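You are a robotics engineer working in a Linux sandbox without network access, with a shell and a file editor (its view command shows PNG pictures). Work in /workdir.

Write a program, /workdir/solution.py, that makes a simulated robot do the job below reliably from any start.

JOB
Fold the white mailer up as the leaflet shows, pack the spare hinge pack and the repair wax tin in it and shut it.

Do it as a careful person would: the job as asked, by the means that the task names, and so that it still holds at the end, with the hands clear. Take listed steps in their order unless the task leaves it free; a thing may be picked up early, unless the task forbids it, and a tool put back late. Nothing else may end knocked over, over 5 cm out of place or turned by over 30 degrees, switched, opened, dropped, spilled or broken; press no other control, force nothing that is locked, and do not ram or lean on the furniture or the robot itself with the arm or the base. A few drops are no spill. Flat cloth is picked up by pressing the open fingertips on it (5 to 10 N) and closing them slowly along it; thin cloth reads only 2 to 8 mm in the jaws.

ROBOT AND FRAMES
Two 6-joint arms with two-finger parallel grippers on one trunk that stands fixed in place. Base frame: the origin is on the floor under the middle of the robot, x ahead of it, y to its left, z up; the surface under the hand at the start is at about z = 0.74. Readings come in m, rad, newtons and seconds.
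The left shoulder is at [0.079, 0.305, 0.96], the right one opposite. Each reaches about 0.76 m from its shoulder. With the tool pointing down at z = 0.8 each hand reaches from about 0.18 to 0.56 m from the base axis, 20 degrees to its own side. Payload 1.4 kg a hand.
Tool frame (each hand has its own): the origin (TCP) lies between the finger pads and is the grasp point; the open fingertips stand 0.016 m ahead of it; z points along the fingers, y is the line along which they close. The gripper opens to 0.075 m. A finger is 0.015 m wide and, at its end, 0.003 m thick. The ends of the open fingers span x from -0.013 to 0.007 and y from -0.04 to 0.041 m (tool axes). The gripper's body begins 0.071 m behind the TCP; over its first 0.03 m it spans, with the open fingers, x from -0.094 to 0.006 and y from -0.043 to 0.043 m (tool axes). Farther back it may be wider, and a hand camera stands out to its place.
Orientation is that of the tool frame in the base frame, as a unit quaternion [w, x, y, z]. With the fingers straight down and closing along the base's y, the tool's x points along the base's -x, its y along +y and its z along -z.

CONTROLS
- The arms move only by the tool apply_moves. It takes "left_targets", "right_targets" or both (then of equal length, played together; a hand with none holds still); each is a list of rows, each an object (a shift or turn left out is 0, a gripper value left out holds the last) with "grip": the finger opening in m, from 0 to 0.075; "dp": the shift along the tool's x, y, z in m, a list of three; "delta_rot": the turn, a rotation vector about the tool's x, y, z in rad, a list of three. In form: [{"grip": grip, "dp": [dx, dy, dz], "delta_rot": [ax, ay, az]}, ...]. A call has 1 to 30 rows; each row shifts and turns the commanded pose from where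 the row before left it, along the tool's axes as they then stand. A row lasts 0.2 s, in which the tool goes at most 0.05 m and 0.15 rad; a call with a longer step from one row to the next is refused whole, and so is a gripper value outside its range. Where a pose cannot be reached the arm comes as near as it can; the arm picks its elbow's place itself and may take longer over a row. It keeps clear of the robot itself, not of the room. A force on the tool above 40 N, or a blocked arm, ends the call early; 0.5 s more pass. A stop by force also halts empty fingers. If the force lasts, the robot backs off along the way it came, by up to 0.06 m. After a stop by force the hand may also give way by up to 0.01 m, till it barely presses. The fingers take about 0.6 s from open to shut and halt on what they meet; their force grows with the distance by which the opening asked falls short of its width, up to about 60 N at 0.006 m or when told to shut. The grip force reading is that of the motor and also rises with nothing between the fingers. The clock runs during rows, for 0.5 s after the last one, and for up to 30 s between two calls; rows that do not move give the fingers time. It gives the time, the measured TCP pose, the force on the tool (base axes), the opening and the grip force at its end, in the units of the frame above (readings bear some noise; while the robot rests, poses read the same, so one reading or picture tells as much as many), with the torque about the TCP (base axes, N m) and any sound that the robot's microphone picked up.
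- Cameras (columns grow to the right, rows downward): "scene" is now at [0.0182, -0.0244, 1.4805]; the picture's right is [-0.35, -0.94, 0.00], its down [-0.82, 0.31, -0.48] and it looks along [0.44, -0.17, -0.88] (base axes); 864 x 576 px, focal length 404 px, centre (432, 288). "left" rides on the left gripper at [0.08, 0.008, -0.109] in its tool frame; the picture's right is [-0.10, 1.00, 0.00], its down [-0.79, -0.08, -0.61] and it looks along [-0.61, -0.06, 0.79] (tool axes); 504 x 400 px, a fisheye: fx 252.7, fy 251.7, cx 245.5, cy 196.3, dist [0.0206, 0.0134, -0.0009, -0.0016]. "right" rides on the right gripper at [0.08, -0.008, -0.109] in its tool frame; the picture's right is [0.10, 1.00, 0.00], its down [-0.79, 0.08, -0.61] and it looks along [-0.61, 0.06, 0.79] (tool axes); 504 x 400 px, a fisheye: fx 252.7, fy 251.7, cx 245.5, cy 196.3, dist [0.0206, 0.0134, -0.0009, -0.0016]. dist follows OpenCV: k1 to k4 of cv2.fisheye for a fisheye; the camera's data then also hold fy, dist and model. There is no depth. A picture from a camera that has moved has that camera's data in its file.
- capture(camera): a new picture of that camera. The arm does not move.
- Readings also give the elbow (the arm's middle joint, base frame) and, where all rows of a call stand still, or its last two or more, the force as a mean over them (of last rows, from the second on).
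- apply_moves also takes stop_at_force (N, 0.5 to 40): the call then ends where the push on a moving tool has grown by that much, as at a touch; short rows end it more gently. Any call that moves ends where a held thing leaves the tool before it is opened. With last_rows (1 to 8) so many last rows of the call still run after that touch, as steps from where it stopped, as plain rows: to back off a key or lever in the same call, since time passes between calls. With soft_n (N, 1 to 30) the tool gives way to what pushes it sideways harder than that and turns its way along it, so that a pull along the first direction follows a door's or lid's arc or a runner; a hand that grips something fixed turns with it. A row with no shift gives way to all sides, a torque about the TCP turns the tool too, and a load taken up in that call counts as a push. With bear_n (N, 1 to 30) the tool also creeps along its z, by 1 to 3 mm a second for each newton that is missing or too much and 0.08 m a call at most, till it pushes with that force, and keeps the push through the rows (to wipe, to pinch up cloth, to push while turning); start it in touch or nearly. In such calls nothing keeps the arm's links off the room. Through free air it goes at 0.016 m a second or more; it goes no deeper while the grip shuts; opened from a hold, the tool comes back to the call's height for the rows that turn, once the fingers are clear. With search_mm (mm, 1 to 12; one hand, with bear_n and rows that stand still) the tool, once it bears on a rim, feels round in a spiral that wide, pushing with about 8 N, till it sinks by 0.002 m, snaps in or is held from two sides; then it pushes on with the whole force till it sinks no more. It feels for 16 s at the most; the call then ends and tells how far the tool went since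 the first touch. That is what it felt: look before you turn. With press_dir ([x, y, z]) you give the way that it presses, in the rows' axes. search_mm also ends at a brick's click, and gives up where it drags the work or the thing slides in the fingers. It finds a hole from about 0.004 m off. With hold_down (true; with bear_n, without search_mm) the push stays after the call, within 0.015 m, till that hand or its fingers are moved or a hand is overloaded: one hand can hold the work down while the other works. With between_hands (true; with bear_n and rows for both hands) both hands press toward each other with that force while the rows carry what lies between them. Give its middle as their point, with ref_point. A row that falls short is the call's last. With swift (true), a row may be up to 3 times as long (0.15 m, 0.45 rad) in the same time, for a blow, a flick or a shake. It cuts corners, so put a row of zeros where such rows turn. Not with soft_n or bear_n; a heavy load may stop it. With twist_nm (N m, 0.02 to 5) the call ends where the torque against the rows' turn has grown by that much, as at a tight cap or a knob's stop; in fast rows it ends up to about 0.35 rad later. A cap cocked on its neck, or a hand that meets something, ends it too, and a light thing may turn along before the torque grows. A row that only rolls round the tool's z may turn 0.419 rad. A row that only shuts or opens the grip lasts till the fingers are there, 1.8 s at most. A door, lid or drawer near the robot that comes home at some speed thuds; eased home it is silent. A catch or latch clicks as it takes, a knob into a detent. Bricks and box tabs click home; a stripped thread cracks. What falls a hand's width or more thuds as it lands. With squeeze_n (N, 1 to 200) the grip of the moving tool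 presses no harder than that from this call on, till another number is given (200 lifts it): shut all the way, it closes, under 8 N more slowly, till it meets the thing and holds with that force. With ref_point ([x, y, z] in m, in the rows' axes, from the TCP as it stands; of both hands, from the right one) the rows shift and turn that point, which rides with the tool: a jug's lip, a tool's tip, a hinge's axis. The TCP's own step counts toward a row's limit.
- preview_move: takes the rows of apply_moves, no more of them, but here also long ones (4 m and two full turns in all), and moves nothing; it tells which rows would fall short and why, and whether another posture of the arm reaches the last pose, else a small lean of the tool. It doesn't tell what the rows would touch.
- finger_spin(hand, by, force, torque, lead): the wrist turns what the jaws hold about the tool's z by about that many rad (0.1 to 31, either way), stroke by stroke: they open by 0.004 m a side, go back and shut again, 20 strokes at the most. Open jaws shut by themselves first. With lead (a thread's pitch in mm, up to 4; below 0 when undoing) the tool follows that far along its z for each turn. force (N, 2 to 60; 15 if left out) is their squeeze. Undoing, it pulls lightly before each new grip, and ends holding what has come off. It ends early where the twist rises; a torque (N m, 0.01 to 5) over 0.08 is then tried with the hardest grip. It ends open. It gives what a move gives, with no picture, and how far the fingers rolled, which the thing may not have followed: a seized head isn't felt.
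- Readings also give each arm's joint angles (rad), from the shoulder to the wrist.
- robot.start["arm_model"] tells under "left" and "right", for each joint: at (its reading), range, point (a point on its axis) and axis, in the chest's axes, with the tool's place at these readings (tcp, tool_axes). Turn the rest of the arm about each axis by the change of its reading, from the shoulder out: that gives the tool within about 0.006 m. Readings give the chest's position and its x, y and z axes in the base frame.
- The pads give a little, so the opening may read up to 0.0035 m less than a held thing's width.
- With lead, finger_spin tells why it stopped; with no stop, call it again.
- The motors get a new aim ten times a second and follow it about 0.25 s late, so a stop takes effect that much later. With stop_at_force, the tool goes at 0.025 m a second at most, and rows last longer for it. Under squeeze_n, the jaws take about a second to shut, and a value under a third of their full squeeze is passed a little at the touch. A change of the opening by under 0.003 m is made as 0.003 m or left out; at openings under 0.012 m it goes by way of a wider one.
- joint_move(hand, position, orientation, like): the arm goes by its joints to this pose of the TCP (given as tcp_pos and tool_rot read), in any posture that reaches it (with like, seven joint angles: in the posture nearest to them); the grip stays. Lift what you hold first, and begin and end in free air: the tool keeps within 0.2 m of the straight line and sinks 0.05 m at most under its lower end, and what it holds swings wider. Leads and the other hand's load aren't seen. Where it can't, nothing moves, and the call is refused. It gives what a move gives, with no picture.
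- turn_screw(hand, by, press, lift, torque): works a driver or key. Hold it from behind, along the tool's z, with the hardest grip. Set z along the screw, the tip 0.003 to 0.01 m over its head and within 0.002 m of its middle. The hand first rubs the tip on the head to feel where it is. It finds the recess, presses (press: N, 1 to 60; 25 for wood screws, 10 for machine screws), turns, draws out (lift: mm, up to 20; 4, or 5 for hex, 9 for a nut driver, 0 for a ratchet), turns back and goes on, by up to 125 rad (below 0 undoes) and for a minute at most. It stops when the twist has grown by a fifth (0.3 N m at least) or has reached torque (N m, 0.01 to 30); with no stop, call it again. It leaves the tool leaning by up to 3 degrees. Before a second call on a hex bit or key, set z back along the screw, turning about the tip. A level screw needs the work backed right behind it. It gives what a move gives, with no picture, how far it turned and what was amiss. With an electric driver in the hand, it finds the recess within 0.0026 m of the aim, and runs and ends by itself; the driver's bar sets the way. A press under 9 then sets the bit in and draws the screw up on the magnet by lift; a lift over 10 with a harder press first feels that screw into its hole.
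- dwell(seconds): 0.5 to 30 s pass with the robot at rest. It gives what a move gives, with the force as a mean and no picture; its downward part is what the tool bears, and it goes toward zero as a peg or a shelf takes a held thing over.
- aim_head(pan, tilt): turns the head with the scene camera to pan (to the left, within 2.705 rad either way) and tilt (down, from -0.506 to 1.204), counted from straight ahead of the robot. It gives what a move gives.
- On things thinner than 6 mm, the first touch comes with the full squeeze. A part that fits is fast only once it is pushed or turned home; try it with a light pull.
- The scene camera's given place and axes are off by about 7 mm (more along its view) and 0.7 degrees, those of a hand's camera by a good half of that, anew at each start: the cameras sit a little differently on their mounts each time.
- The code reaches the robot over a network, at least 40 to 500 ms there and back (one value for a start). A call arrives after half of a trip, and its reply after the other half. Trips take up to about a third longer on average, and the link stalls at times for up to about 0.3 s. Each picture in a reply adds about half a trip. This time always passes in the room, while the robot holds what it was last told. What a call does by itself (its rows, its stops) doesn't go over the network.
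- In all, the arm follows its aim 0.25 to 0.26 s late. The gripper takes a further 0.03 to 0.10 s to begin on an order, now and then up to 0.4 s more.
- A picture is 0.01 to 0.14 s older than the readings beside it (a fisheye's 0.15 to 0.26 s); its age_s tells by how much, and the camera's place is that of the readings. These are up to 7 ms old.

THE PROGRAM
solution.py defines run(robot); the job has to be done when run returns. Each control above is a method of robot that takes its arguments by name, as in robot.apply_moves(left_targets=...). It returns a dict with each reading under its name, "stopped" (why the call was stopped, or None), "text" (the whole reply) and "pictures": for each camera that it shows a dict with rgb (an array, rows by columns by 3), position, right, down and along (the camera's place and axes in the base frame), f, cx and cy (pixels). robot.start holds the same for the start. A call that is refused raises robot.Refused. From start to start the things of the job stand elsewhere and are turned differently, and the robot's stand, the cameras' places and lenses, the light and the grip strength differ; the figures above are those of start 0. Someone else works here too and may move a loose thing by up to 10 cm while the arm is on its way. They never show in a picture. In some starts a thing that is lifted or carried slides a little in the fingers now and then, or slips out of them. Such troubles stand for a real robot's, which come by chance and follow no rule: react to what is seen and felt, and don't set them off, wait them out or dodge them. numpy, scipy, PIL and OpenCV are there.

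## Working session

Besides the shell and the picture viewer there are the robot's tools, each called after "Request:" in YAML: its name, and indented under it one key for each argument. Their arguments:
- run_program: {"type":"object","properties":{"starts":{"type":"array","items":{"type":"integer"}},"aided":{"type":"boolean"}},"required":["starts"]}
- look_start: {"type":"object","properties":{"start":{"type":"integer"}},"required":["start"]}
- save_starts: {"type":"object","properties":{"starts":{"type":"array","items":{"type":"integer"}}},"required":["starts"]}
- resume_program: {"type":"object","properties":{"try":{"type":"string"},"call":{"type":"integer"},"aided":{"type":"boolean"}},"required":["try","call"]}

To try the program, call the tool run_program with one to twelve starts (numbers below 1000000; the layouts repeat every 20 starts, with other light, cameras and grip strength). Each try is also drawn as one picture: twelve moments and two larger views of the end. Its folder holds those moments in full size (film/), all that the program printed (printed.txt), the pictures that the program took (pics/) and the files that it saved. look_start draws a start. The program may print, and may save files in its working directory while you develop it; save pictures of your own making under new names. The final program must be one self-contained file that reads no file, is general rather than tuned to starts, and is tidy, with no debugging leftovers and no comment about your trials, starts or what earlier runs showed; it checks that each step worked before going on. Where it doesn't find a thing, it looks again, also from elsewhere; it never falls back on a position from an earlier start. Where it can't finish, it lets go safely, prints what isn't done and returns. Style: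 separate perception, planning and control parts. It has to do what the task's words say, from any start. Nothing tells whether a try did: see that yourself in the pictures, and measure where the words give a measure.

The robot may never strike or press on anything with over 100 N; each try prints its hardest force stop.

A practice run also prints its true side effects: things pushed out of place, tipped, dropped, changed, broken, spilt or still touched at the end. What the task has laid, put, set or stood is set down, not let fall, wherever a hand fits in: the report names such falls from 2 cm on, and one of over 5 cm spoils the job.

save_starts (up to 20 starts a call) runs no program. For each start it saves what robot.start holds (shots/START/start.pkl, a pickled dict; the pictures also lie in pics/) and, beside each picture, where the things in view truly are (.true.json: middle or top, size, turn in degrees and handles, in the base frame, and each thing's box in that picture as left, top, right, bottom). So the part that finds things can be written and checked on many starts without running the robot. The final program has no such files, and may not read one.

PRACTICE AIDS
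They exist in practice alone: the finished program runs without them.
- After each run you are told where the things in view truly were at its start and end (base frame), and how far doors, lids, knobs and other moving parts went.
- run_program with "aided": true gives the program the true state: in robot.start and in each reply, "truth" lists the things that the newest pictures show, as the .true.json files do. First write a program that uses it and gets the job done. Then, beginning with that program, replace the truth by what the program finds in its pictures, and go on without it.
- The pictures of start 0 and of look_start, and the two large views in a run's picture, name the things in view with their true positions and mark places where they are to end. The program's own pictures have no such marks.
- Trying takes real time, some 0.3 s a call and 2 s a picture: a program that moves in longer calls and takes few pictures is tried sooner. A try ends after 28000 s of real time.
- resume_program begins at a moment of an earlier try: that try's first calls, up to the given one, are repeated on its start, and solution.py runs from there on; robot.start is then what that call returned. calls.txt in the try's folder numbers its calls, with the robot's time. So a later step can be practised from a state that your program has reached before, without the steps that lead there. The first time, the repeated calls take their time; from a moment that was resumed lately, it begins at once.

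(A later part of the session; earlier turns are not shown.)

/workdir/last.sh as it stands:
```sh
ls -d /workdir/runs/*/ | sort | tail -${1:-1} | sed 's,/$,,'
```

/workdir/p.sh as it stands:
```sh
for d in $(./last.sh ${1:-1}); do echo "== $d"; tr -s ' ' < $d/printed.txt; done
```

Request:
run_program:
  starts: [15,7,0]
  aided: true

```text
start 15: the program ran to its end; ended at 1216 s after 603 calls; force stops 0; side effects: none; picture: runs/070_start15/film.png
truly, at the start (base frame, m): white mailer middle [0.412, -0.143, 0.741], turned -120.0 degrees; spare hinge pack middle [0.57, 0.234, 0.75], turned -9.0 degrees; white mailer inside top [0.415, -0.145, 0.743], turned -120.0 degrees; repair wax tin middle [0.539, -0.463, 0.749], turned 162.0 degrees; white mailer right inner wall middle [0.306, -0.326, 0.741], turned to 0.0 degrees (shut 90.0, open 0.0); white mailer right wall top middle [0.324, -0.296, 0.741], turned to 0.0 degrees (shut 90.0, open 0.0); white mailer right outer wall middle [0.342, -0.265, 0.741], turned to 0.0 degrees (shut 90.0, open 0.0); white mailer right back ear middle [0.429, -0.308, 0.741], turned to 0.0 degrees (shut 90.0, open 0.0); white mailer right front ear middle [0.26, -0.211, 0.741], turned to -0.0 degrees (shut 90.0, open 0.0); white mailer right lid wing middle [0.523, -0.347, 0.741], turned to 0.0 degrees (shut 90.0, open 0.0)
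truly, at the end (base frame, m): white mailer middle [0.385, 0.039, 0.741], turned -88.0 degrees; spare hinge pack middle [0.41, 0.434, 0.75], turned 4.0 degrees; white mailer inside top [0.389, 0.04, 0.743], turned -88.0 degrees; repair wax tin middle [0.398, -0.426, 0.749], turned 129.0 degrees; white mailer left inner wall middle [0.379, 0.252, 0.742], turned to -0.0 degrees (shut 90.0, open 0.0); white mailer left front ear middle [0.301, 0.169, 0.772], turned to -25.4 degrees (shut 90.0, open 0.0); white mailer left wall top middle [0.38, 0.216, 0.742], turned to 0.5 degrees (shut 90.0, open 0.0); white mailer right inner wall middle [0.392, -0.173, 0.742], turned to 0.5 degrees (shut 90.0, open 0.0); white mailer left outer wall middle [0.381, 0.18, 0.742], turned to 0.1 degrees (shut 90.0, open 0.0); white mailer right front ear middle [0.311, -0.096, 0.772], turned to -20.6 degrees (shut 90.0, open 0.0); white mailer right wall top middle [0.391, -0.137, 0.742], turned to 0.6 degrees (shut 90.0, open 0.0)
truly, parts that move: white mailer right inner wall turns from 90 (shut) to 0 (open) degrees: 0 at the start, 0 to 0.6 on the way, 0.5 at the end; white mailer right wall top turns from 90 (shut) to 0 (open) degrees: 0 at the start, 0 to 3.2 on the way, 0.6 at the end; white mailer right outer wall turns from 90 (shut) to 0 (open) degrees: 0 at the start, -4.8 to 0 on the way, -0 at the end; white mailer right back ear turns from 90 (shut) to 0 (open) degrees: 0 at the start, 0 to 0.1 on the way, 0.1 at the end; white mailer right front ear turns from 90 (shut) to 0 (open) degrees: -0 at the start, -54.1 to 69.6 on the way, -20.6 at the end; white mailer right lid wing turns from 90 (shut) to 0 (open) degrees: 0 at the start, 0 to 0 on the way, 0 at the end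; white mailer front wall turns from 90 (shut) to 0 (open) degrees: 0 at the start, 0 to 153.9 on the way, 88.3 at the end; white mailer back wall turns from 90 (shut) to 0 (open) degrees: -0 at the start, -0 to -0 on the way, 0 at the end

start 7: the program ran to its end; ended at 2020 s after 976 calls; force stops 0; side effects: none; picture: runs/070_start7/film.png
truly, at the start (base frame, m): white mailer middle [0.348, -0.082, 0.741], turned -80.0 degrees; spare hinge pack middle [0.376, 0.283, 0.75], turned 69.0 degrees; white mailer inside top [0.352, -0.081, 0.743], turned -80.0 degrees; repair wax tin middle [0.483, -0.503, 0.749], turned -126.0 degrees; white mailer right front ear middle [0.274, -0.231, 0.741], turned to -0.0 degrees (shut 90.0, open 0.0); white mailer right outer wall middle [0.371, -0.221, 0.741], turned to 0.0 degrees (shut 90.0, open 0.0); white mailer right wall top middle [0.377, -0.256, 0.741], turned to 0.0 degrees (shut 90.0, open 0.0); white mailer right inner wall middle [0.383, -0.291, 0.741], turned to 0.0 degrees (shut 90.0, open 0.0); white mailer left wall top middle [0.318, 0.093, 0.741], turned to 0.0 degrees (shut 90.0, open 0.0); white mailer left outer wall middle [0.324, 0.057, 0.741], turned to 0.0 degrees (shut 90.0, open 0.0); white mailer left front ear middle [0.229, 0.035, 0.741], turned to -0.0 degrees (shut 90.0, open 0.0); white mailer left inner wall middle [0.313, 0.127, 0.741], turned to 0.0 degrees (shut 90.0, open 0.0); white mailer right back ear middle [0.467, -0.199, 0.741], turned to 0.0 degrees (shut 90.0, open 0.0); white mailer front wall middle [0.25, -0.098, 0.741], turned to 0.0 degrees (shut 90.0, open 0.0); white mailer left back ear middle [0.422, 0.067, 0.741], turned to 0.0 degrees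 (shut 90.0, open 0.0); white mailer back wall middle [0.446, -0.065, 0.741], turned to -0.0 degrees (shut 90.0, open 0.0)
truly, at the end (base frame, m): white mailer middle [0.401, -0.001, 0.741], turned -90.0 degrees; spare hinge pack middle [0.401, 0.039, 0.753], turned -2.0 degrees
truly, parts that move: white mailer right front ear turns from 90 (shut) to 0 (open) degrees: -0 at the start, -69.7 to 172 on the way, 89.6 at the end; white mailer right outer wall turns from 90 (shut) to 0 (open) degrees: 0 at the start, -5.1 to 90.4 on the way, 89.6 at the end; white mailer right wall top turns from 90 (shut) to 0 (open) degrees: 0 at the start, 0 to 98.7 on the way, 89.4 at the end; white mailer right inner wall turns from 90 (shut) to 0 (open) degrees: 0 at the start, 0 to 108.9 on the way, 90 at the end; white mailer left wall top turns from 90 (shut) to 0 (open) degrees: 0 at the start, -0.3 to 99.6 on the way, 89.7 at the end; white mailer left outer wall turns from 90 (shut) to 0 (open) degrees: 0 at the start, -0.1 to 90.4 on the way, 89.6 at the end; white mailer left front ear turns from 90 (shut) to 0 (open) degrees: -0 at the start, -69.7 to 171 on the way, 89.6 at the end; white mailer left inner wall turns from 90 (shut) to 0 (open) degrees: 0 at the start, 0 to 102.7 on the way, 89.7 at the end

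start 0: the program ran to its end; ended at 2251 s after 1004 calls; force stops 3, the hardest at 46 N; side effects: none; picture: runs/070_start0/film.png
truly, at the start (base frame, m): white mailer middle [0.388, -0.162, 0.741], turned -52.0 degrees; spare hinge pack middle [0.351, 0.258, 0.75], turned 98.0 degrees; white mailer inside top [0.391, -0.16, 0.743], turned -52.0 degrees; repair wax tin middle [0.471, -0.55, 0.749], turned -140.0 degrees; white mailer front wall middle [0.309, -0.223, 0.741], turned to 0.0 degrees (shut 90.0, open 0.0); white mailer right front ear middle [0.392, -0.329, 0.741], turned to -0.0 degrees (shut 90.0, open 0.0); white mailer right outer wall middle [0.474, -0.274, 0.741], turned to 0.0 degrees (shut 90.0, open 0.0); white mailer right wall top middle [0.495, -0.303, 0.741], turned to 0.0 degrees (shut 90.0, open 0.0); white mailer left front ear middle [0.228, -0.115, 0.741], turned to -0.0 degrees (shut 90.0, open 0.0); white mailer right inner wall middle [0.517, -0.331, 0.741], turned to 0.0 degrees (shut 90.0, open 0.0); white mailer left outer wall middle [0.302, -0.051, 0.741], turned to 0.0 degrees (shut 90.0, open 0.0); white mailer back wall middle [0.466, -0.102, 0.741], turned to -0.0 degrees (shut 90.0, open 0.0); white mailer right back ear middle [0.547, -0.21, 0.741], turned to 0.0 degrees (shut 90.0, open 0.0); white mailer left wall top middle [0.28, -0.022, 0.741], turned to 0.0 degrees (shut 90.0, open 0.0); white mailer left back ear middle [0.383, 0.004, 0.741], turned to 0.0 degrees (shut 90.0, open 0.0); white mailer left inner wall middle [0.258, 0.006, 0.741], turned to 0.0 degrees (shut 90.0, open 0.0)
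truly, at the end (base frame, m): spare hinge pack middle [0.373, 0.088, 0.753], turned -6.0 degrees; white mailer left wall top middle [0.379, 0.162, 0.807], turned to 90.0 degrees (shut 90.0, open 0.0); white mailer left outer wall middle [0.379, 0.165, 0.774], turned to 89.6 degrees (shut 90.0, open 0.0); white mailer left inner wall middle [0.379, 0.158, 0.774], turned to 89.4 degrees (shut 90.0, open 0.0)
truly, parts that move: white mailer front wall turns from 90 (shut) to 0 (open) degrees: 0 at the start, 0 to 151.7 on the way, 89.8 at the end; white mailer right front ear turns from 90 (shut) to 0 (open) degrees: -0 at the start, -45 to 170.5 on the way, 89.6 at the end; white mailer right outer wall turns from 90 (shut) to 0 (open) degrees: 0 at the start, -4.7 to 90.4 on the way, 89.6 at the end; white mailer right wall top turns from 90 (shut) to 0 (open) degrees: 0 at the start, 0 to 98.5 on the way, 88.3 at the end; white mailer left front ear turns from 90 (shut) to 0 (open) degrees: -0 at the start, -44.4 to 172 on the way, 89.6 at the end; white mailer right inner wall turns from 90 (shut) to 0 (open) degrees: 0 at the start, 0 to 111.8 on the way, 91 at the end; white mailer left outer wall turns from 90 (shut) to 0 (open) degrees: 0 at the start, -0.2 to 90.4 on the way, 89.6 at the end; white mailer back wall turns from 90 (shut) to 0 (open) degrees: -0 at the start, -0 to 148.7 on the way, 90.6 at the end
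```

```bash
cd /workdir && sh p.sh 3
```

```text
== /workdir/runs/070_start0
 see 380,41,-87(-7,-1,-0) m93 
162 r lift_wall front
 see 380,41,-87(-6,-1,0) m90 F12? rfe11?
190 r push_front_wall
 see 380,41,-87(-7,-1,0) m80 F85? rfe-24? lfe-26
225 l hold_front_wall
 see 348,-1,-98(-7,-2,-0) m82 F85?
238 r lift_wall back
 see 346,-2,-99(-7,-2,-0) m85 B24?
268 r push_back_wall
 see 345,-2,-99(-7,-2,-0) m82 B85? rbe-4 lbe-9?
299 l hold_front_wall
 see 386,1,-90(-6,-1,-0) m73 F85?
315 r push_back_ear 168
 see 382,6,-90(-6,-2,-1) m73 B73? rbe89?
338 r push_front_ear 168
 see 378,6,-90(-6,-1,0) m78 B74? rfe91?
361 l hold_front_wall
 see 383,-1,-90(-7,-1,-0) m80 F86?
373 l push_back_ear 168
 see 381,-1,-90(-7,-1,-0) m75 B71? lbe94?
396 l push_front_ear 168
 see 382,-2,-90(-7,-2,-0) m85 B71? lfe96(93)
418 l straighten_back_wall
 see 383,-1,-87(-7,-2,-0) m81 B86? lbe97?
430 r lift_side
 see 383,1,-87(-6,-2,-0) m79 ro8? rt7(15) ri10(4)
453 r lift_side
 see 382,-0,-87(-7,-1,0) m84 ro9? rt8(16) ri10(4)
478 l straighten_back_wall
 see 386,-1,-85(-7,-2,-0) m79 B85? rt9(16) ri10(4)
490 r lift_side
 see 385,0,-85(-7,-2,0) m82 ro10? rt9(16) ri10(4)
514 l hold_front_wall
 see 383,3,-90(-7,-2,0) m85 F86? rt9(16) ri10(4)
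529 r lift_side
 see 382,4,-90(-7,-2,0) m85 ro9? rt10(16) ri10(4) lfe97(93)
553 l straighten_back_wall
 see 382,5,-89(-7,-1,-0) m82 B85? rt10(16) ri9(4) lfe100(94)
567 r roll_side
 see 382,7,-89(-7,-1,-1) m79 ro88? rt85? ri27? lfe100(93)
599 r seat_side
 see 382,6,-88(-7,-2,-0) m80 lfe98(93)
612 r lock_side
 see 378,5,-88(-7,-2,0) m78 
627 r seat_side
 ! 632 heard: click, click
 see 378,5,-88(-7,-2,0) m80 
638 l hold_front_wall
 see 386,-3,-90(-6,-2,-0) m83 F89?
655 l lift_side
 see 384,-2,-90(-7,-2,-0) m83 lo7 lt7(15) li10(4)
678 l lift_side
 see 384,-3,-91(-6,-2,0) m83 lo8 lt8(15) li11(4)
702 l lift_side
 see 383,-2,-91(-7,-2,-0) m83 lo8 lt9(16) li11(4)
726 l lift_side
 see 384,-2,-92(-7,-2,0) m80 lo9 lt10(16) li11(4)
753 l roll_side
 see 381,-6,-93(-7,-3,0) m80 lo88? lt85(78) li16?
783 l seat_side
 ! 788 heard: click, click
 see 381,-5,-93(-7,-2,-0) m82 
794 pack left
 see 381,-5,-93(-7,-1,-0) m83 
 at [-42. 6. 13.] -2.0 0
816 pack right
 see 381,-5,-93(-7,-1,-0) m84 
 at [37. 6. 12.] -101.0 0
839 l push_wing 170
 see 381,-5,-93(-7,-2,-0) m78 lw90?
863 r push_wing 170
 see 381,-5,-93(-7,-2,-0) m74 rw90?
886 r bend_tuck 83
the left hand is held back by 94 mm
 see 381,-5,-93(-7,-2,-0) m72 T2?
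896 r bend_tuck 85
the left hand is held back by 93 mm
 see 381,-5,-93(-7,-2,-0) m73 T2?
906 r bend_tuck 90
 see 382,-6,-93(-6,-2,-0) m74 T45?
929 r shut_lid
 see 358,55,-96(-30,59,-3) m66 L54? T57?
 side L-1 T30 {'lid': 91, 'tuck': 0}
972 l hold_front_wall
 ! 977 stopped in row 2 (left hand): the force on the tool passed its limit at 46 N (the readings are from after the stop); the commanded pose is now the measured one
a move was cut short: stopped in row 2 (left hand): the force on the tool passed its limit at 46 N (the readings are from after the stop); the commanded pose is now the measured one
 see 330,62,-116(-58,66,-23) m20 F93? B94?
982 l hold_front_wall
 ! 989 stopped in row 3 (left hand): the force on the tool passed its limit at 40 N (the readings are from after the stop); the commanded pose is now the measured one
a move was cut short: stopped in row 3 (left hand): the force on the tool passed its limit at 40 N (the readings are from after the stop); the commanded pose is now the measured one
 see 344,53,-108(-44,57,-15) m25 F100? B101?
994 l hold_front_wall
 ! 999 stopped in row 2 (left hand): the force on the tool passed its limit at 43 N (the readings are from after the stop); the commanded pose is now the measured one
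a move was cut short: stopped in row 2 (left hand): the force on the tool passed its limit at 43 N (the readings are from after the stop); the commanded pose is now the measured one
 see 361,54,-97(-27,58,-4) m53 F88? B106? L7? lw95?
TROUBLE 1004 the mailer could not be brought into place
 
== /workdir/runs/070_start15
the right hand is held back by 24 mm
 see 383,36,-89(-2,-4,0) m84 
293 r lift_wall front
 see 383,36,-89(-2,-4,0) m85 F14? rfe13(15)
323 r push_front_wall
 see 383,36,-88(-2,-4,-0) m65 F67? rfe1(-15) lfe-0(-23)
354 r flatten_ear front 50
371 r push_front_wall
 see 383,36,-88(-2,-4,-0) m70 F67? rfe-0(-20) lfe2(-26)
406 r flatten_ear front 50
425 r push_front_wall
the right hand is held back by 26 mm
 see 383,36,-88(-2,-4,-0) m67 F67? rfe-1(-21) lfe2(-25)
446 r flatten_ear front 50
463 r push_front_wall
the right hand is held back by 26 mm
 see 383,36,-88(-2,-4,-0) m66 F67? rfe1(-21) lfe2(-25)
485 r flatten_ear front 50
504 r push_front_wall
the right hand is held back by 28 mm
 see 383,36,-88(-2,-4,-0) m67 F67? rfe1(-21) lfe2(-25)
524 r flatten_ear front 50
542 r push_front_wall
the right hand is held back by 29 mm
 see 383,35,-88(-2,-5,-0) m69 F67? rfe1(-21) lfe2(-25)
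562 r flatten_ear front 50
581 r push_front_wall
the right hand is held back by 25 mm
 see 383,35,-88(-2,-4,-0) m69 F67? rfe1(-21) lfe2(-25)
TROUBLE 603 the front wall doesn't stand
 
== /workdir/runs/070_start7
 see 383,39,-87(-9,6,1) m83 
179 r lift_wall front
 see 383,40,-87(-9,7,1) m84 F14? rfe12(14)
208 r push_front_wall
 see 383,40,-87(-8,6,-0) m72 F88? rfe-33 lfe-35
245 l hold_front_wall
 see 356,1,-98(-9,6,0) m72 F88?
258 r lift_wall back
 see 354,-0,-98(-9,5,1) m71 B26?
288 r push_back_wall
 see 354,1,-98(-8,6,1) m75 B83? T1? rw2 rbe-4 lbe-10?
320 l hold_front_wall
 see 391,2,-90(-8,7,0) m70 F89?
335 r push_back_ear 168
 see 392,2,-89(-9,7,1) m68 B73? rbe90?
357 r push_front_ear 168
 see 395,2,-89(-8,6,0) m69 B73? rfe94?
380 l push_back_ear 168
 see 395,3,-89(-8,7,0) m64 B72? lbe92?
402 l push_front_ear 168
 see 396,3,-89(-8,7,0) m71 B72? lfe96(91) lbe96?
424 l straighten_back_wall
 see 400,2,-87(-8,7,0) m69 B84?
436 r lift_side
 see 401,2,-86(-9,6,-0) m69 ro10? rt6(16) ri7(3)
459 l straighten_back_wall
 see 403,1,-86(-8,6,-0) m72 B84? rt7(15) ri8(3) lbe92?
470 l hold_front_wall
 see 389,-1,-90(-9,6,-0) m69 F90? rt7(15) ri9(3) lbe97?
483 r lift_side
 see 390,1,-90(-9,7,0) m70 ro10? rt8(16) ri9(3)
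506 l straighten_back_wall
 see 393,-1,-90(-8,6,0) m73 B84? rt8(16) ri9(3)
517 r roll_side
 see 394,6,-89(-8,7,0) m69 ro88? rt84? ri9? lfe96(90)
549 r seat_side
 ! 554 heard: click, click
 see 394,5,-89(-7,5,0) m82 B88? lfe96(90)
559 l lift_side
 see 395,5,-89(-7,6,1) m83 lfe96(90) lo8(5) lt7(14) li8(4)
583 l lift_side
 see 396,6,-89(-8,6,1) m84 lfe97(90) lo7 lt9(16) li9(4)
607 l lift_side
 see 399,5,-90(-8,5,0) m79 lo10 lt9(16) li9(4)
632 l roll_side
 see 397,2,-91(-8,5,0) m76 lfe97(90) lo88? lt84? li12?
662 l seat_side
 ! 667 heard: click, click
 see 397,3,-91(-8,6,-0) m82 
673 pack left
 see 397,3,-91(-8,6,-0) m85 
 at [-31. 10. 13.] -1.0 0
692 pack right
 see 397,3,-91(-8,6,-0) m87 
 at [47. 9. 12.] -106.0 0
713 l push_wing 170
 see 398,3,-91(-7,6,-0) m76 lw75?
736 l push_wing 174
 see 398,3,-91(-8,6,-0) m76 lw95?
758 r push_wing 170
 see 398,3,-91(-8,6,-0) m68 rw88?
782 r bend_tuck 83
 see 398,3,-91(-8,6,0) m66 T41?
803 r shut_lid
 see 392,6,-89(-14,9,2) m59 L59? T108?
 side L-0 T30 {'lid': 91, 'tuck': 0}
847 r shut_lid
 see 392,5,-90(-14,8,1) m60 L59? T108?
 side L0 T30 {'lid': 92, 'tuck': 0}
890 r shut_lid
 see 393,5,-90(-13,8,1) m60 L58? T108? rw92?
 side L0 T30 {'lid': 92, 'tuck': 0}
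933 r shut_lid
 see 393,4,-90(-13,7,1) m62 L59? T108? rw92?
 side L-0 T30 {'lid': 92, 'tuck': 0}
TROUBLE 976 the lid doesn't stay shut
 
```

```bash
cd /workdir && cat src/d_watch.py && cat src/c_mailer.py && cat po.py && cat mont.py && ls runs/070_start0 | head -100 | tr '\n' ' '; ls runs/070_start0/pics | tail -20 | tr '\n' ' '
```

```text
def whiteness(picture):
    """+1 where the picture has the hue of the card and -1 where it has that of the bench."""
    def hue(rgb):
        return np.log((rgb[..., 2] + 8.0) / (rgb[..., 0] + 8.0))

    around = picture.from_above(np.arange(0.26, 0.66, 0.004), np.arange(-0.33, 0.33, 0.004), BENCH)
    bench, card = np.percentile(hue(around), [20, 92])
    return np.clip(3 * (gaussian_filter(hue(picture.rgb), 0.6) - (card + bench) / 2) / (card - bench), -1, 1)


def silhouette(picture, place, folds, scale=1):
    """The mailer's mask in the picture, enlarged by scale, and the part of the picture that it covers."""
    poses = panel_poses(folds)
    faces = [carry(poses[name], [(*corner, CARD / 2) for corner in panel.corners]) for name, panel in PANELS.items()]
    pixels = (picture.pixels(carry(place, np.vstack(faces) / 1000)) + 0.5) * scale - 0.5
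    size = np.array(picture.blue.shape[::-1]) * scale
    low, high = (np.clip(corner, 0, size - 1).astype(int) for corner in (pixels.min(axis=0), pixels.max(axis=0) + 2))
    mask = np.zeros((high - low + 1)[::-1], np.uint8)
    for face in np.split(pixels - low, np.cumsum([len(face) for face in faces[:-1]])):
        cv2.fillConvexPoly(mask, np.round(face * 16).astype(np.int32), 1, shift=4)
    return mask, np.s_[low[1]:high[1] + 1, low[0]:high[0] + 1]


def seen_edges(picture, place, folds):
    """Where white card is seen to end: by panel, points (flat mm) with their neighbours along and beside the edge.

    Also tells, for all of them in turn, whether the card's dark cut face shows there.
    """
    poses, eye = panel_poses(folds), carry(inverse(place), picture.place[:3, 3]) * 1000
    edges, tests = [], []
    for name, (points, outward, cut) in RIMS.items():
        view = unit(carry(inverse(poses[name]), eye) - points)
        points, along = points * [1, 1, view[0, 2] > 0], np.cross(UP, outward)
        beside = unit(np.cross(along, view)) * np.sign(view[0, 2])
        edges.append(np.stack([points, points + along, points + beside]))
        tests.append((carry(poses[name], points - outward + view), carry(poses[name], points + 5 * beside),
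                      cut & (np.sum(view * outward, axis=1) > 0.35)))
    inside, outside, dark = map(np.concatenate, zip(*tests))
    hits = nearest_card(poses, eye, np.vstack([inside, outside])).reshape(2, -1)
    shown = (hits[0] > 1) & (dark | np.isinf(hits[1]))
    parts = np.split(shown, np.cumsum([edge.shape[1] for edge in edges]))
    return {name: edge[:, keep] for name, edge, keep in zip(RIMS, edges, parts)}, dark[shown]


def edge_pixels(picture, place, folds, edges):
    poses = panel_poses(folds)
    return picture.pixels(carry(place, np.concatenate([carry(poses[n], flat) for n, flat in edges.items()], axis=1) / 1000))


def fit_mailer(picture, place, folds, names, widths):
    """The pose and the named folds, from near ones, that lay the mailer's edges on the picture's."""
    def state(v):
        return place @ nudge([v[0], v[1], 0, 0, 0, v[2]]), {**folds, **{n: folds[n] + a for n, a in zip(names, v[3:])}}

    edges, _ = seen_edges(picture, place, folds)
    fit = fit_edges(picture, lambda v: edge_pixels(picture, *state(v), edges), [0.01, 0.01, 0.06] + [5] * len(names), widths)
    return *state(fit.values), fit.matched.mean()


def blind_spots(picture, blank):
    """Where the picture is as white as the card, but isn't the flat blank."""
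    blind = (whiteness(picture) > -0.3).astype(np.uint8)
    mask, part = silhouette(picture, blank, {})
    blind[part] &= 1 - cv2.dilate(mask, np.ones((7, 7)))
    return blind


def match_measures(picture, blind):
    """Two measures of how well a pose with its folds suits the picture: by the silhouette, and by the dark cut edges."""
    white = cv2.resize((whiteness(picture) * (1 - blind)).astype(np.float32), None, fx=3, fy=3)
    darker = 1 - picture.blue / cv2.morphologyEx(picture.blue, cv2.MORPH_CLOSE, np.ones((5, 5)))
    ridge = np.clip(cv2.dilate(gaussian_filter(darker, 0.6), np.ones((2, 2))) / 0.2, 0, 1)

    def covered(place, folds):
        mask, part = silhouette(picture, place, folds, 3)
        return np.sum(white[part] * mask) / 9

    def lined(place, folds):
        edges, dark = seen_edges(picture, place, folds)
        pixels = edge_pixels(picture, place, folds, edges)[:, dark]
        normals, scale = edge_normals(pixels)
        found = map_coordinates(ridge, (pixels[0] + 0.7 * normals + 0.5).T[::-1], order=1)
        return 12 * scale @ (found - 0.4)

    return covered, lined


def follow_mailer(picture, blind, place, guesses, loose, free):
    """The mailer's pose and folds, and the share of its edges that were found.

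    guesses are folds that it may have now, loose gives the ranges of those in doubt, and free names all that can move.
    """
    covered, lined = match_measures(picture, blind)

    def score(state):
        return covered(*state) + lined(*state)

    def slide(place, folds):
        ways = [sign * way for way in np.diag([1, 1, 0, 0, 0, 6])[[0, 1, 5]] for sign in (1, -1)]
        best, step = covered(place, folds), 0.016
        while step > 0.0009:
            near = [place @ nudge(way * step) for way in ways]
            values = [covered(moved, folds) for moved in near]
            if max(values) > best:
                best, place = max(values), near[np.argmax(values)]
            else:
                step /= 2
        return place, folds

    def scan(place, folds):
        for name, (low, high) in loose.items():
            place, folds = max(((place, {**folds, name: a}) for a in np.arange(low, high + 1, 3.0)), key=score)
        return place, folds

    state = max((slide(place, folds) for folds in (*guesses, scan(place, guesses[0])[1])), key=score)
    for _ in range(2):
        *state, matched = fit_mailer(picture, *scan(*slide(*state)), free, (2, 1.5, 1, 1))
    return *state, matched


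# -------------------------------------------------------------- mailer model

CARD = 3.0
BLANK_MIDDLE = np.array([0, 0.055, 0])


@dataclass
class Panel:
    """A panel of the flat blank: its crease lies 'crease' along the way 'out' from the base's middle.

    corners runs anticlockwise; cuts lists the free edges, with the card on their left.
    """
    parent: str
    out: tuple
    crease: float
    corners: list
    cuts: list

    def flipped(self, x, y, parent):
        def flip(points):
            return [(x * a, y * b) for a, b in points][::x * y]
        return Panel(parent, (x * self.out[0], y * self.out[1]), self.crease,
                     flip(self.corners), [flip(cut) for cut in self.cuts])


def blank_panels():
    def box(x0, y0, x1, y1):
        return [(x0, y0), (x1, y0), (x1, y1), (x0, y1)]

    slots = [cut for x in (-102.3, 102.3) for y in (-35, 35)
             for cut in ([(x - 2.2, y - 13), (x - 2.2, y + 13)], [(x + 2.2, y + 13), (x + 2.2, y - 13)])]
    tuck = [(92.6, 262), (92.6, 297), (87.7, 312.6), (73, 319.7), (-73, 319.7), (-87.7, 312.6), (-92.6, 297), (-92.6, 262)]
    wing = [(99, 134), (116, 140.6), (128, 150.7), (141, 167.3), (153.5, 189.3), (153.5, 235), (99, 254.4)]
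    ear = [(107, 70.3), (165, 70.3), (168.1, 74), (168.1, 114), (143.5, 127.6), (107, 130.4)]
    inner = [(180, -64.1), (244.3, -61.4), (244.3, 61.4), (180, 64.1)]
    panels = {
        "base": Panel("", (0, -1), -66.4, box(-108.3, -66.4, 108.3, 66.4), slots),
        "front": Panel("base", (0, -1), 66.4, box(-106, -132.4, 106, -66.4),
                       [[(-105, -132.4), (-12, -132.4)], [(12, -132.4), (105, -132.4)]]),
        "back": Panel("base", (0, 1), 66.4, box(-106, 66.4, 106, 131.4), []),
        "lid": Panel("back", (0, 1), 131.4, box(-98, 131.4, 98, 260.8), []),
        "tuck": Panel("lid", (0, 1), 260.8, tuck, [tuck]),
    }
    for side, s in SIDES.items():
        panels[side + "_wing"] = Panel("", (1, 0), 97, wing, [wing[1:]]).flipped(s, 1, "lid")
        for wall, w in (("front", -1), ("back", 1)):
            panels[f"{side}_{wall}_ear"] = Panel("", (1, 0), 104.8, ear, [ear[2:]]).flipped(s, w, wall)
        panels[side + "_outer"] = Panel("", (1, 0), 108.3, box(108.3, -68.4, 173.3, 68.4), []).flipped(s, 1, "base")
        panels[side + "_top"] = Panel("", (1, 0), 173.3, box(173.3, -64, 180, 64), []).flipped(s, 1, side + "_outer")
        cuts = [inner[:2] + [(244.3, -51)], [(244.3, -20), (244.3, 20)], [(244.3, 51)] + inner[2:]]
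        panels[side + "_inner"] = Panel("", (1, 0), 180, inner, cuts).flipped(s, 1, side + "_top")
    return panels


PANELS = blank_panels()


def panel_poses(folds):
    """What each panel's fold (degrees, by name) does to its flat coordinates (mm).

    The base's fold is how far it has rocked up about its back crease, as it does under a low lid's weight.
    """
    poses = {"": np.eye(4)}
    for name, panel in PANELS.items():
        x, y = panel.out
        rotation = turn(np.radians(folds.get(name, 0)) * np.array([y, -x, 0]))
        pivot = np.array([x * panel.crease, y * panel.crease, CARD / 2])
        poses[name] = poses[panel.parent] @ pose(rotation, pivot - rotation @ pivot)
    del poses[""]
    return poses


def cut_samples(panel, step=5):
    """Points along a panel's free edges, each with the way out of the card."""
    points, outward = [], []
    for cut in panel.cuts:
        for a, b in zip(np.array(cut[:-1], float), np.array(cut[1:], float)):
            count = max(1, int(np.linalg.norm(b - a) / step))
            along = unit(b - a)
            points += [[*(a + (b - a) * (i + 0.5) / count), CARD] for i in range(count)]
            outward += [[along[1], -along[0], 0]] * count
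    return np.reshape(points, (-1, 3)), np.reshape(outward, (-1, 3))


def flat_edges():
    """Points of the flat blank's outline (m), each with its two neighbours: along the edge and outside."""
    points, outward = (np.vstack(part) for part in zip(*map(cut_samples, PANELS.values())))
    return np.stack([points, points + np.cross([0, 0, 1], outward), points + outward]) / 1000


def within(corners, points, margin=0.0):
    """Whether flat points lie in an anticlockwise convex outline."""
    corners = np.array(corners, float)
    outward = unit(np.roll(corners, -1, 0) - corners)[:, ::-1] * [1, -1]
    return np.all(points[..., :2] @ outward.T < np.sum(corners * outward, axis=1) + margin, axis=-1)


def rim(name):
    """Points round a panel, the way out of the card at each, and whether the card is cut there."""
    panel = PANELS[name]
    borders = [panel.corners + panel.corners[:1]] + (panel.cuts if name == "base" else [])
    points, outward = cut_samples(replace(panel, cuts=borders), 4)
    joined = [other for key, other in PANELS.items() if key == panel.parent or other.parent == name]
    return points, outward, ~np.any([within(other.corners, points + outward, 1.5) for other in joined], axis=0)


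def nearest_card(poses, eye, points):
    """How far along each ray from the eye through a point the first panel lies (1 at the point)."""
    nearest = np.full(len(points), np.inf)
    for name, m in poses.items():
        start, rays = carry(inverse(m), eye), (points - eye) @ m[:3, :3]
        reach = (CARD / 2 - start[2]) / (rays[:, 2] + 1e-9)
        hit = within(PANELS[name].corners, start + reach[:, None] * rays)
        nearest = np.where(hit, np.minimum(nearest, reach), nearest)
    return nearest


OUTLINE = flat_edges()
RIMS = {name: rim(name) for name in PANELS}


"""re-run observe on saved pictures: po.py 'glob' [draw indices]"""
import sys,pickle,glob,time
from hx import *
def draw(P,place,folds,s=2,box=(280,130,590,370)):
    im=cv2.resize(P.rgb[box[1]:box[3],box[0]:box[2],::-1].copy(),None,fx=s,fy=s,interpolation=cv2.INTER_CUBIC)
    e,dark=seen_edges(P,place,folds)
    for p,d in zip(edge_pixels(P,place,folds,e)[0],dark): cv2.circle(im,tuple(np.round((p-box[:2]+.5)*s-.5).astype(int)),1,(0,0,255) if d else (255,0,0),-1)
    return im
def get(f):
    d=pickle.load(open(f,'rb')); P=Picture(d); P.place=d['head']
    W=Watch.__new__(Watch); W.blind=np.unpackbits(d['blind']).reshape(P.blue.shape)
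    T={k:d['truth'][v]['now'] for k,v in TRUE.items() if v in d['truth'] and d['truth'][v]['n']>=d['n']}
    return d,P,W,T
def redo(f):
    d,P,W,T=get(f); ch=d['changed']; t=time.time()
    if 'guesses' not in d:
        w=next(iter(ch),'front'); d['guesses']=[{'base':0,w:a} for a in (86,50,20,0)]+[{'base':a,w:a} for a in range(8,36,3) if w=='back']; ch={k:(v[0],v[2]) for k,v in ch.items()}; d['before']['base']=0; d['locked']=['base']
    pl,A,m=W.observe(P,d['place'],[{**d['before'],**g} for g in (*d['guesses'],{})],ch,[n for n in d['before'] if n not in d['locked']])
    c=d['truth'].get('white mailer')
    print(f[5:8],f.split('start')[1][:-4],f"{time.time()-t:.1f}s",c and f"{pl[0,3]*1000-c['centre'][0]*1000:.0f},{pl[1,3]*1000-c['centre'][1]*1000:.0f},{np.degrees(yaw_of(pl))-c['yaw']:.0f}",f"m{m*100:.0f}",' '.join(f"{ABB[k]}{a:.0f}"+(f"({T[k]:.0f})" if k in T else '?') for k,a in A.items() if k in ch or k=='base' and a or abs(a-T.get(k,a))>4))
    return d,P,W,pl,A
if __name__=='__main__':
    ims=[]
    for f in sorted(sum((glob.glob(g) for g in sys.argv[1:]),[])):
        d,P,W,pl,A=redo(f)
        w=np.repeat((whiteness(P)*(1-W.blind)*127+128).astype(np.uint8)[...,None],3,2)
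        ims.append(np.vstack([draw(P,pl,A),cv2.resize(w[130:370,280:590],None,fx=2,fy=2)]))
    cv2.imwrite('tmp/m.png',np.hstack(ims[:3]))
import sys, cv2, numpy as np, pickle
# usage: mont.py out cols scale files...   (file may be path:x0,y0,x1,y1)
out,cols,sc=sys.argv[1],int(sys.argv[2]),float(sys.argv[3]); ims=[]
for f in sys.argv[4:]:
    crop=None
    if ':' in f: f,c=f.split(':'); crop=list(map(int,c.split(',')))
    im=pickle.load(open(f,'rb'))['rgb'][:,:,::-1].copy() if f.endswith('.pkl') else cv2.imread(f)
    if crop: im=im[crop[1]:crop[3],crop[0]:crop[2]]
    im=cv2.resize(im,None,fx=sc,fy=sc,interpolation=cv2.INTER_CUBIC if sc>1 else cv2.INTER_AREA)
    cv2.putText(im,f.split('/')[-1][:-4],(3,13),0,0.45,(0,255,255),1); ims.append(im)
H=max(i.shape[0] for i in ims); W=max(i.shape[1] for i in ims)
M=np.zeros((H*((len(ims)+cols-1)//cols),W*cols,3),np.uint8)
for k,i in enumerate(ims): M[k//cols*H:k//cols*H+i.shape[0],k%cols*W:k%cols*W+i.shape[1]]=i
cv2.imwrite(out,M)
calls.txt ck162.pkl ck190.pkl ck225.pkl ck238.pkl ck268.pkl ck299.pkl ck315.pkl ck338.pkl ck361.pkl ck373.pkl ck396.pkl ck418.pkl ck430.pkl ck453.pkl ck478.pkl ck490.pkl ck514.pkl ck529.pkl ck553.pkl ck567.pkl ck599.pkl ck612.pkl ck627.pkl ck638.pkl ck655.pkl ck678.pkl ck702.pkl ck726.pkl ck753.pkl ck783.pkl ck794.pkl ck816.pkl ck839.pkl ck863.pkl ck886.pkl ck896.pkl ck906.pkl ck929.pkl ck972.pkl ck982.pkl ck994.pkl film film.png o0162.pkl o0190.pkl o0225.pkl o0238.pkl o0268.pkl o0299.pkl o0315.pkl o0338.pkl o0361.pkl o0373.pkl o0396.pkl o0418.pkl o0430.pkl o0453.pkl o0478.pkl o0490.pkl o0514.pkl o0529.pkl o0553.pkl o0567.pkl o0599.pkl o0612.pkl o0627.pkl o0638.pkl o0655.pkl o0678.pkl o0702.pkl o0726.pkl o0753.pkl o0783.pkl o0794.pkl o0815.pkl o0838.pkl o0863.pkl o0886.pkl o0896.pkl o0906.pkl o0929.pkl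 o0965.pkl o0982.pkl o0994.pkl o1004.pkl pics printed.txt s0972.pkl solution.py trace.txt 865_scene.json 865_scene.png 866_scene.json 866_scene.png 868_right.json 868_right.png 887_scene.json 887_scene.png 888_scene.json 888_scene.png 912_scene.json 912_scene.png 935_scene.json 935_scene.png 945_scene.json 945_scene.png 955_scene.json 955_scene.png 978_scene.json 978_scene.png 
```

```bash
cd /workdir && cat src/d_perception.py && head -40 runs/070_start15/printed.txt
```

```text
# ---------------------------------------------------------------- perception

class Picture:
    """A camera's picture with its lens; 'place' is the camera's pose."""

    def __init__(self, shot):
        self.rgb = np.asarray(shot["rgb"])
        self.place = pose(axes(shot["along"], shot["right"]), shot["position"])
        self.focal = np.array([shot["f"], shot.get("fy", shot["f"])])
        self.centre = np.array([shot["cx"], shot["cy"]])
        self.fisheye = shot["dist"] if shot.get("model") == "fisheye" else None
        # White card stands out best from wood and from its own brown cut edges in blue.
        self.blue = gaussian_filter(self.rgb[..., 2].astype(float), 0.7) + 25

    def pixels(self, points, place=None):
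        p = carry(inverse(self.place if place is None else place), points)
        if self.fisheye is None:
            return self.centre + self.focal * p[..., :2] / np.maximum(p[..., 2:], 1e-3)
        radius = np.linalg.norm(p[..., :2], axis=-1, keepdims=True) + 1e-12
        angle = np.arctan2(radius, p[..., 2:])
        bent = angle * np.polyval([*self.fisheye[::-1], 1], np.minimum(angle, 1.6) ** 2)
        return self.centre + self.focal * p[..., :2] * bent / radius

    def shows(self, pixels):
        inside = np.all((pixels > 4) & (pixels < np.array(self.blue.shape[::-1]) - 5), axis=-1)
        return inside if self.fisheye is None else inside & (np.linalg.norm(pixels - self.centre, axis=-1) < 265)

    def sample(self, pixels):
        return map_coordinates(self.blue, [pixels[..., 1], pixels[..., 0]], order=1, mode="nearest")

    def tint(self):
        """The light's colour, judged from the bright, nearly grey parts of the picture."""
        rgb = self.rgb[::3, ::3].reshape(-1, 3).astype(float) + 1
        grey = rgb[(rgb.min(axis=1) > 0.72 * rgb.max(axis=1)) & (rgb.max(axis=1) < 250) & (rgb.min(axis=1) > 70)]
        return np.median(grey / grey.mean(axis=1, keepdims=True), axis=0) if len(grey) > 200 else np.ones(3)

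    def from_above(self, xs, ys, height):
        """The picture as it would lie on a level plane; rows follow xs and columns ys."""
        x, y = np.meshgrid(xs, ys, indexing="ij")
        pixels = self.pixels(np.stack([x, y, np.full_like(x, height)], -1)).astype(np.float32)
        return cv2.remap(cv2.GaussianBlur(self.rgb, (0, 0), 0.6), pixels, None, cv2.INTER_LINEAR)


def edge_normals(pixels):
    """Outward unit normals of projected edges, and how many pixels a millimetre along them takes."""
    along = pixels[1] - pixels[0]
    normals = unit(along[:, ::-1] * [1, -1] + 1e-12)
    normals *= np.where(np.sum(normals * (pixels[2] - pixels[0]), axis=1) < 0, -1, 1)[:, None]
    return normals, np.linalg.norm(along, axis=1)


def nearest_steps(picture, pixels, normals, width):
    """How far along each normal the picture steps from bright to dark, and how surely."""
    offsets = np.arange(-3 * width - 2, 3 * width + 2.1, 0.5)
    level = picture.sample(pixels[:, None] + offsets[:, None] * normals[:, None])
    inner, outer, offsets = level[:, :-4], level[:, 4:], offsets[2:-2]
    step = np.clip(np.log(inner / outer) - 0.08, 0, 0.5) * (inner - outer) / np.percentile(picture.blue[::4, ::4], 90)
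    weight = np.abs(step) ** 1.5 * np.exp(-0.5 * (offsets / width) ** 2)
    total = weight.sum(axis=1)
    return weight @ offsets / (total + 1e-9), total / (total + 0.02) * picture.shows(pixels)


@dataclass
class Fit:
    values: np.ndarray
    information: np.ndarray
    matched: np.ndarray


def fit_edges(picture, project, spread, widths):
    """Find the values, near zero, for which project(values) lays a model's edges on the picture's."""
    values, prior = np.zeros(len(spread)), np.diag(np.asarray(spread, float) ** -2)
    for width in widths:
        pixels, moves = slopes(project, values)
        normals, scale = edge_normals(pixels)
        found, trust = nearest_steps(picture, pixels[0], normals, width)
        rows = np.einsum("ni,nij->nj", normals, moves[0])
        left = found
        for _ in range(4):
            weight = trust * np.minimum(1, scale / 0.8) / (1 + (left / (0.7 * width)) ** 2) / width ** 2
            information = rows.T @ (weight[:, None] * rows) + prior
            change = np.linalg.solve(information, rows.T @ (weight * found) - prior @ values)
            left = found - rows @ change
        values = values + change
    return Fit(values, information, (trust > 0.3) & (np.abs(left) < 1))


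def search_blank(picture):
    """Rough pose of the flat blank: the place and turn at which its outline meets the most edges."""
    cell, half = 0.004, 72
    xs, ys = np.arange(-0.15, 0.95, cell), np.arange(-0.75, 0.75, cell)
    level = np.log(picture.from_above(xs, ys, BENCH)[..., 2].astype(np.float32) + 25)
    gradient = np.dstack(np.gradient(gaussian_filter(level, 1.0)))
    gradient /= np.linalg.norm(gradient, axis=2, keepdims=True) + 0.03
    gradient = cv2.GaussianBlur(gradient, (0, 0), 1.0)
    best = (-np.inf, None)
    for yaw in np.radians(np.arange(0, 360, 2.5)):
        points = (OUTLINE - BLANK_MIDDLE) @ turn([0, 0, yaw]).T
        rows, columns = np.round(points[0, :, :2] / cell + half).astype(int).T
        template = np.zeros((2 * half + 1, 2 * half + 1, 2), np.float32)
        np.add.at(template, (rows, columns), unit(points[0] - points[2])[:, :2])
        _, score, _, (column, row) = cv2.minMaxLoc(cv2.matchTemplate(gradient, template, cv2.TM_CCORR))
        if score > best[0]:
            best = (score, on_bench(xs[row + half], ys[column + half], yaw) @ pose(place=-BLANK_MIDDLE))
    return best[1]


def camera_over_blank(picture, guess, widths):
    """A camera's pose in the flat blank's frame, with the fit that gave it."""
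    fit = fit_edges(picture, lambda v: picture.pixels(OUTLINE, guess @ nudge(v)), [0.015] * 3 + [0.08] * 3, widths)
    return guess @ nudge(fit.values), fit


def locate_blank(picture):
    """The flat blank's pose on the bench and the head camera's true pose, or None if it isn't seen."""
    rough = search_blank(picture)
    camera, fit = camera_over_blank(picture, inverse(rough) @ picture.place, (5, 3.5, 2.5, 1.5, 1, 1))
    if fit.matched.mean() < 0.5:
        return None
    middle = carry(picture.place @ inverse(camera), BLANK_MIDDLE)
    yaw = yaw_of(picture.place @ inverse(camera))
    blank = on_bench(*middle[:2], yaw) @ pose(place=-BLANK_MIDDLE)
    return blank, blank @ camera


@dataclass
class HandView:
    """A hand camera's picture of the flat blank, with the arm's state."""
    picture: Picture
    q: np.ndarray
    ways: np.ndarray


def calibrate_arm(arm, views, blank):
    """Set the arm's errors so that they explain where its camera truly was. Returns the views used."""
    def camera(view, errors):
        mount = inverse(arm.tool(view.q)) @ view.picture.place @ nudge(errors[12:])
        return inverse(blank) @ arm.true_tool(view.q, view.ways, errors) @ mount

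    floor = np.diag([5e-4] * 3 + [1.2e-3] * 3) ** 2
    prior = np.diag(Arm.SPREAD ** -2)
    for widths in ((14, 10, 7, 5, 3.5, 2.5, 1.5, 1), (4, 2.5, 1.5, 1, 1)):
        seen = [(view, *camera_over_blank(view.picture, camera(view, arm.errors), widths)) for view in views]
        seen = [(view, found, np.linalg.inv(0.1 * np.linalg.inv(fit.information) + floor))
                for view, found, fit in seen if fit.matched.sum() > 50]
        agreeing = 0
        for tolerance in (3000, 300, 60, 30):
            system, pull, agreeing = prior, prior @ (Arm.USUAL - arm.errors), 0
            for view, found, weight in seen:
                off, rows = slopes(lambda e: difference(found, camera(view, e)), arm.errors)
                cost = off @ weight @ off
                agreeing += cost < 60
                weight = weight / (1 + cost / tolerance)
                system, pull = system + rows.T @ weight @ rows, pull - rows.T @ weight @ off
            arm.errors = arm.errors + np.linalg.solve(system, pull)
    return agreeing


@dataclass
class Thing:
    """A thing to be packed: its size (m), its colour's channel and how much that stands out."""
    name: str
    hand: str
    size: tuple
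    channel: int
    contrast: float


PACK = Thing("spare hinge pack", "left", (0.100, 0.052, 0.021), 2, 0.15)
TIN = Thing("repair wax tin", "right", (0.052, 0.052, 0.019), 0, 0.42)


def find_thing(picture, thing, floor=BENCH, near=None):
    """Pose of the middle of the thing's underside, x along its length, or None if it isn't wholly seen."""
    cell = 0.001
    low, high = ((0.12, -0.75), (0.85, 0.75)) if near is None else (near[:2] - 0.16, near[:2] + 0.16)
    xs, ys = (np.arange(a, b, cell) for a, b in zip(low, high))
    colour = picture.from_above(xs, ys, floor + thing.size[2] / 2).astype(np.float32)
    level = np.log(colour / picture.tint() + 12)
    excess = level[..., thing.channel] - np.delete(level, thing.channel, axis=2).max(axis=2)
    mask = cv2.morphologyEx((excess > thing.contrast).astype(np.uint8), cv2.MORPH_OPEN, np.ones((3, 3)))
    # A label may cut the colour into pieces.
    count, blobs = cv2.connectedComponents(cv2.dilate(mask, np.ones((25, 25))))
    best = (0.05 * thing.contrast * np.prod(thing.size[:2]) / cell ** 2, None)
    for blob in range(1, count):
        inside = (blobs == blob) & (mask > 0)
        strength = np.clip(excess[inside] - 1.3 * thing.contrast, 0, None).sum()
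        (column, row), (a, b), angle = cv2.minAreaRect(cv2.findNonZero(inside.astype(np.uint8)))
        spare = np.array([max(a, b), min(a, b)]) * cell - thing.size[:2]
        if strength > best[0] and np.all((spare > -0.008) & (spare < 0.035)):
            yaw = np.radians(90 - angle if a > b else -angle)
            best = strength, pose(turn([0, 0, yaw]), [xs[0] + row * cell, ys[0] + column * cell, floor])
    return best[1]


the right hand is held back by 24 mm
   see 383,36,-89(-2,-4,0) m84 
293 r lift_wall front
   see 383,36,-89(-2,-4,0) m85 F14? rfe13(15)
323 r push_front_wall
   see 383,36,-88(-2,-4,-0) m65 F67? rfe1(-15) lfe-0(-23)
354 r flatten_ear front 50
371 r push_front_wall
   see 383,36,-88(-2,-4,-0) m70 F67? rfe-0(-20) lfe2(-26)
406 r flatten_ear front 50
425 r push_front_wall
the right hand is held back by 26 mm
   see 383,36,-88(-2,-4,-0) m67 F67? rfe-1(-21) lfe2(-25)
446 r flatten_ear front 50
463 r push_front_wall
the right hand is held back by 26 mm
   see 383,36,-88(-2,-4,-0) m66 F67? rfe1(-21) lfe2(-25)
485 r flatten_ear front 50
504 r push_front_wall
the right hand is held back by 28 mm
   see 383,36,-88(-2,-4,-0) m67 F67? rfe1(-21) lfe2(-25)
524 r flatten_ear front 50
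542 r push_front_wall
the right hand is held back by 29 mm
   see 383,35,-88(-2,-5,-0) m69 F67? rfe1(-21) lfe2(-25)
562 r flatten_ear front 50
581 r push_front_wall
the right hand is held back by 25 mm
   see 383,35,-88(-2,-4,-0) m69 F67? rfe1(-21) lfe2(-25)
TROUBLE 603 the front wall doesn't stand
                                                                                                                                                                                                                                                                                                                                                                                                                                                                                                                                                                                                                                                                                                                                                                                                                                                                                                                                                                                                                                                                                                                                                                                                                                                                                                                                                                                                                                                                                                                                                                                                                                                                                                                                                                                                                                                                                                                                                                                                                                                                                                                                                                                    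                                                                                                                                                                                                                                                                                                                                                                                                                                                                                                                                                                                                                                                                                                                                                                                                                                                                                                                                    
```

```bash
cd /workdir && python mont.py tmp/m.png 3 1 runs/070_start0/s0972.pkl runs/070_start7/s0847.pkl runs/070_start7/s0976.pkl runs/070_start0/o0965.pkl:200,100,704,400 runs/070_start7/o0840.pkl:200,100,704,400 runs/070_start15/o0354.pkl:200,100,704,400; sed -n '/^886 r/,/^906 r/p' runs/070_start0/trace.txt; head -30 runs/070_start15/trace.txt
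```

```text
886 r bend_tuck 83
      888 m0 l[137,-26,117] m[0,-1,-1] P[0,0,0] F[-1,0,3] w0.0 
      889 m1 l[111,-14,74] m[1,0,-1] P[0,0,0] F[1,1,2] w0.0 
      890 m2 l[111,-15,67] m[6,-3,-1] P[0,0,-3] F[3,0,7] w0.0 
      891 m3 l[154,-67,9] m[48,-54,-59] P[0,0,-22] F[1,0,1] w0.0 
   see 381,-5,-93(-7,-2,-0) m72 T2?
896 r bend_tuck 85
      898 m0 l[138,-28,116] m[1,-3,-2] P[0,0,0] F[0,0,2] w0.0 
      899 m1 l[111,-15,75] m[1,-1,1] P[0,0,0] F[1,0,2] w0.0 
      900 m2 l[114,-20,60] m[8,-8,-8] P[0,0,-3] F[1,0,2] w0.0 
      901 m3 l[154,-64,8] m[49,-52,-59] P[0,0,-22] F[1,-1,1] w0.0 
   see 381,-5,-93(-7,-2,-0) m73 T2?
906 r bend_tuck 90
      44 m0 l[403,-51,61] m[-4,-1,0] P[0,0,0] F[-3,-8,1] w0.0 
      47 m1 l[407,-50,29] m[0,0,0] P[0,0,0] F[-4,-6,1] w0.0 
      48 m2 l[407,-53,23] m[0,-3,2] P[0,0,-3] F[-1,0,5] w0.0 
      49 m3 l[407,-53,23] m[0,-3,2] P[0,0,-5] F[0,1,11] w0.0 
      50 m4 l[502,-295,22] m[3,-6,1] P[1,-3,-5] F[1,5,2] w0.0 
      56 m0 r[213,265,55] m[-2,-3,-3] P[0,0,0] F[1,-6,-1] w0.0 
      58 m1 r[215,268,26] m[-1,-1,0] P[0,0,0] F[1,-7,0] w0.0 
      59 m2 r[216,257,7] m[0,-11,-12] P[0,0,-3] F[0,-1,2] w0.0 
      60 m3 r[217,254,0] m[1,-15,-19] P[0,0,-5] F[-1,0,2] w0.0 
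      65 m0 r[310,240,55] m[-1,-4,-4] P[0,0,0] F[0,-6,-1] w0.0 
      68 m1 r[312,244,26] m[0,0,-1] P[0,0,0] F[0,-2,-2] w0.0 
      69 m2 r[312,240,16] m[1,-4,-3] P[0,0,-3] F[-1,0,8] w0.0 
      70 m3 r[313,240,15] m[1,-4,-4] P[0,0,-5] F[0,4,10] w0.0 
      71 m4 r[248,121,17] m[2,-19,-2] P[-2,-3,-5] F[1,6,5] w0.0 
      77 m0 r[1,52,43] m[0,-3,0] P[0,0,0] F[4,-4,-1] w0.0 
      80 m1 r[-1,56,11] m[-2,1,0] P[0,0,0] F[5,-5,1] w0.0 
      81 m2 r[1,53,1] m[1,-2,-2] P[0,0,-3] F[-2,1,8] w0.0 
      82 m3 r[2,52,-2] m[1,-3,-4] P[0,0,-14] F[-3,2,18] w0.0 
      83 m4 r[-123,-108,0] m[-6,-17,-3] P[-5,-7,-14] F[8,3,15] w0.0 
      88 m0 r[1,52,43] m[0,-3,0] P[0,0,0] F[6,-2,0] w0.0 
      92 m1 r[-1,56,11] m[-1,2,0] P[0,0,0] F[1,-1,1] w0.0 
      93 m2 r[3,55,2] m[3,0,-1] P[0,0,-3] F[1,0,8] w0.0 
      94 m3 r[4,54,-1] m[3,-1,-4] P[0,0,-14] F[-2,0,18] w0.0 
      95 m4 r[-31,25,0] m[-6,-7,-3] P[-6,-6,-14] F[8,3,15] w0.0 
      100 m0 l[215,88,39] m[-4,0,-1] P[0,0,0] F[-2,-6,0] w0.0 
      103 m1 l[219,89,6] m[0,1,-2] P[0,0,0] F[-1,1,-2] w0.0 
      104 m2 l[189,-96,1] m[3,-3,1] P[-1,-2,-2] F[2,4,2] w0.0 
      105 m3 l[190,-93,1] m[0,-8,1] P[0,0,0] F[-2,-4,2] w0.0 
      110 m0 l[-2,50,44] m[-2,-5,1] P[0,0,0] F[3,-4,0] w0.0 
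      112 m1 l[0,55,11] m[0,0,0] P[0,0,0] F[0,-1,2] w0.0 
```

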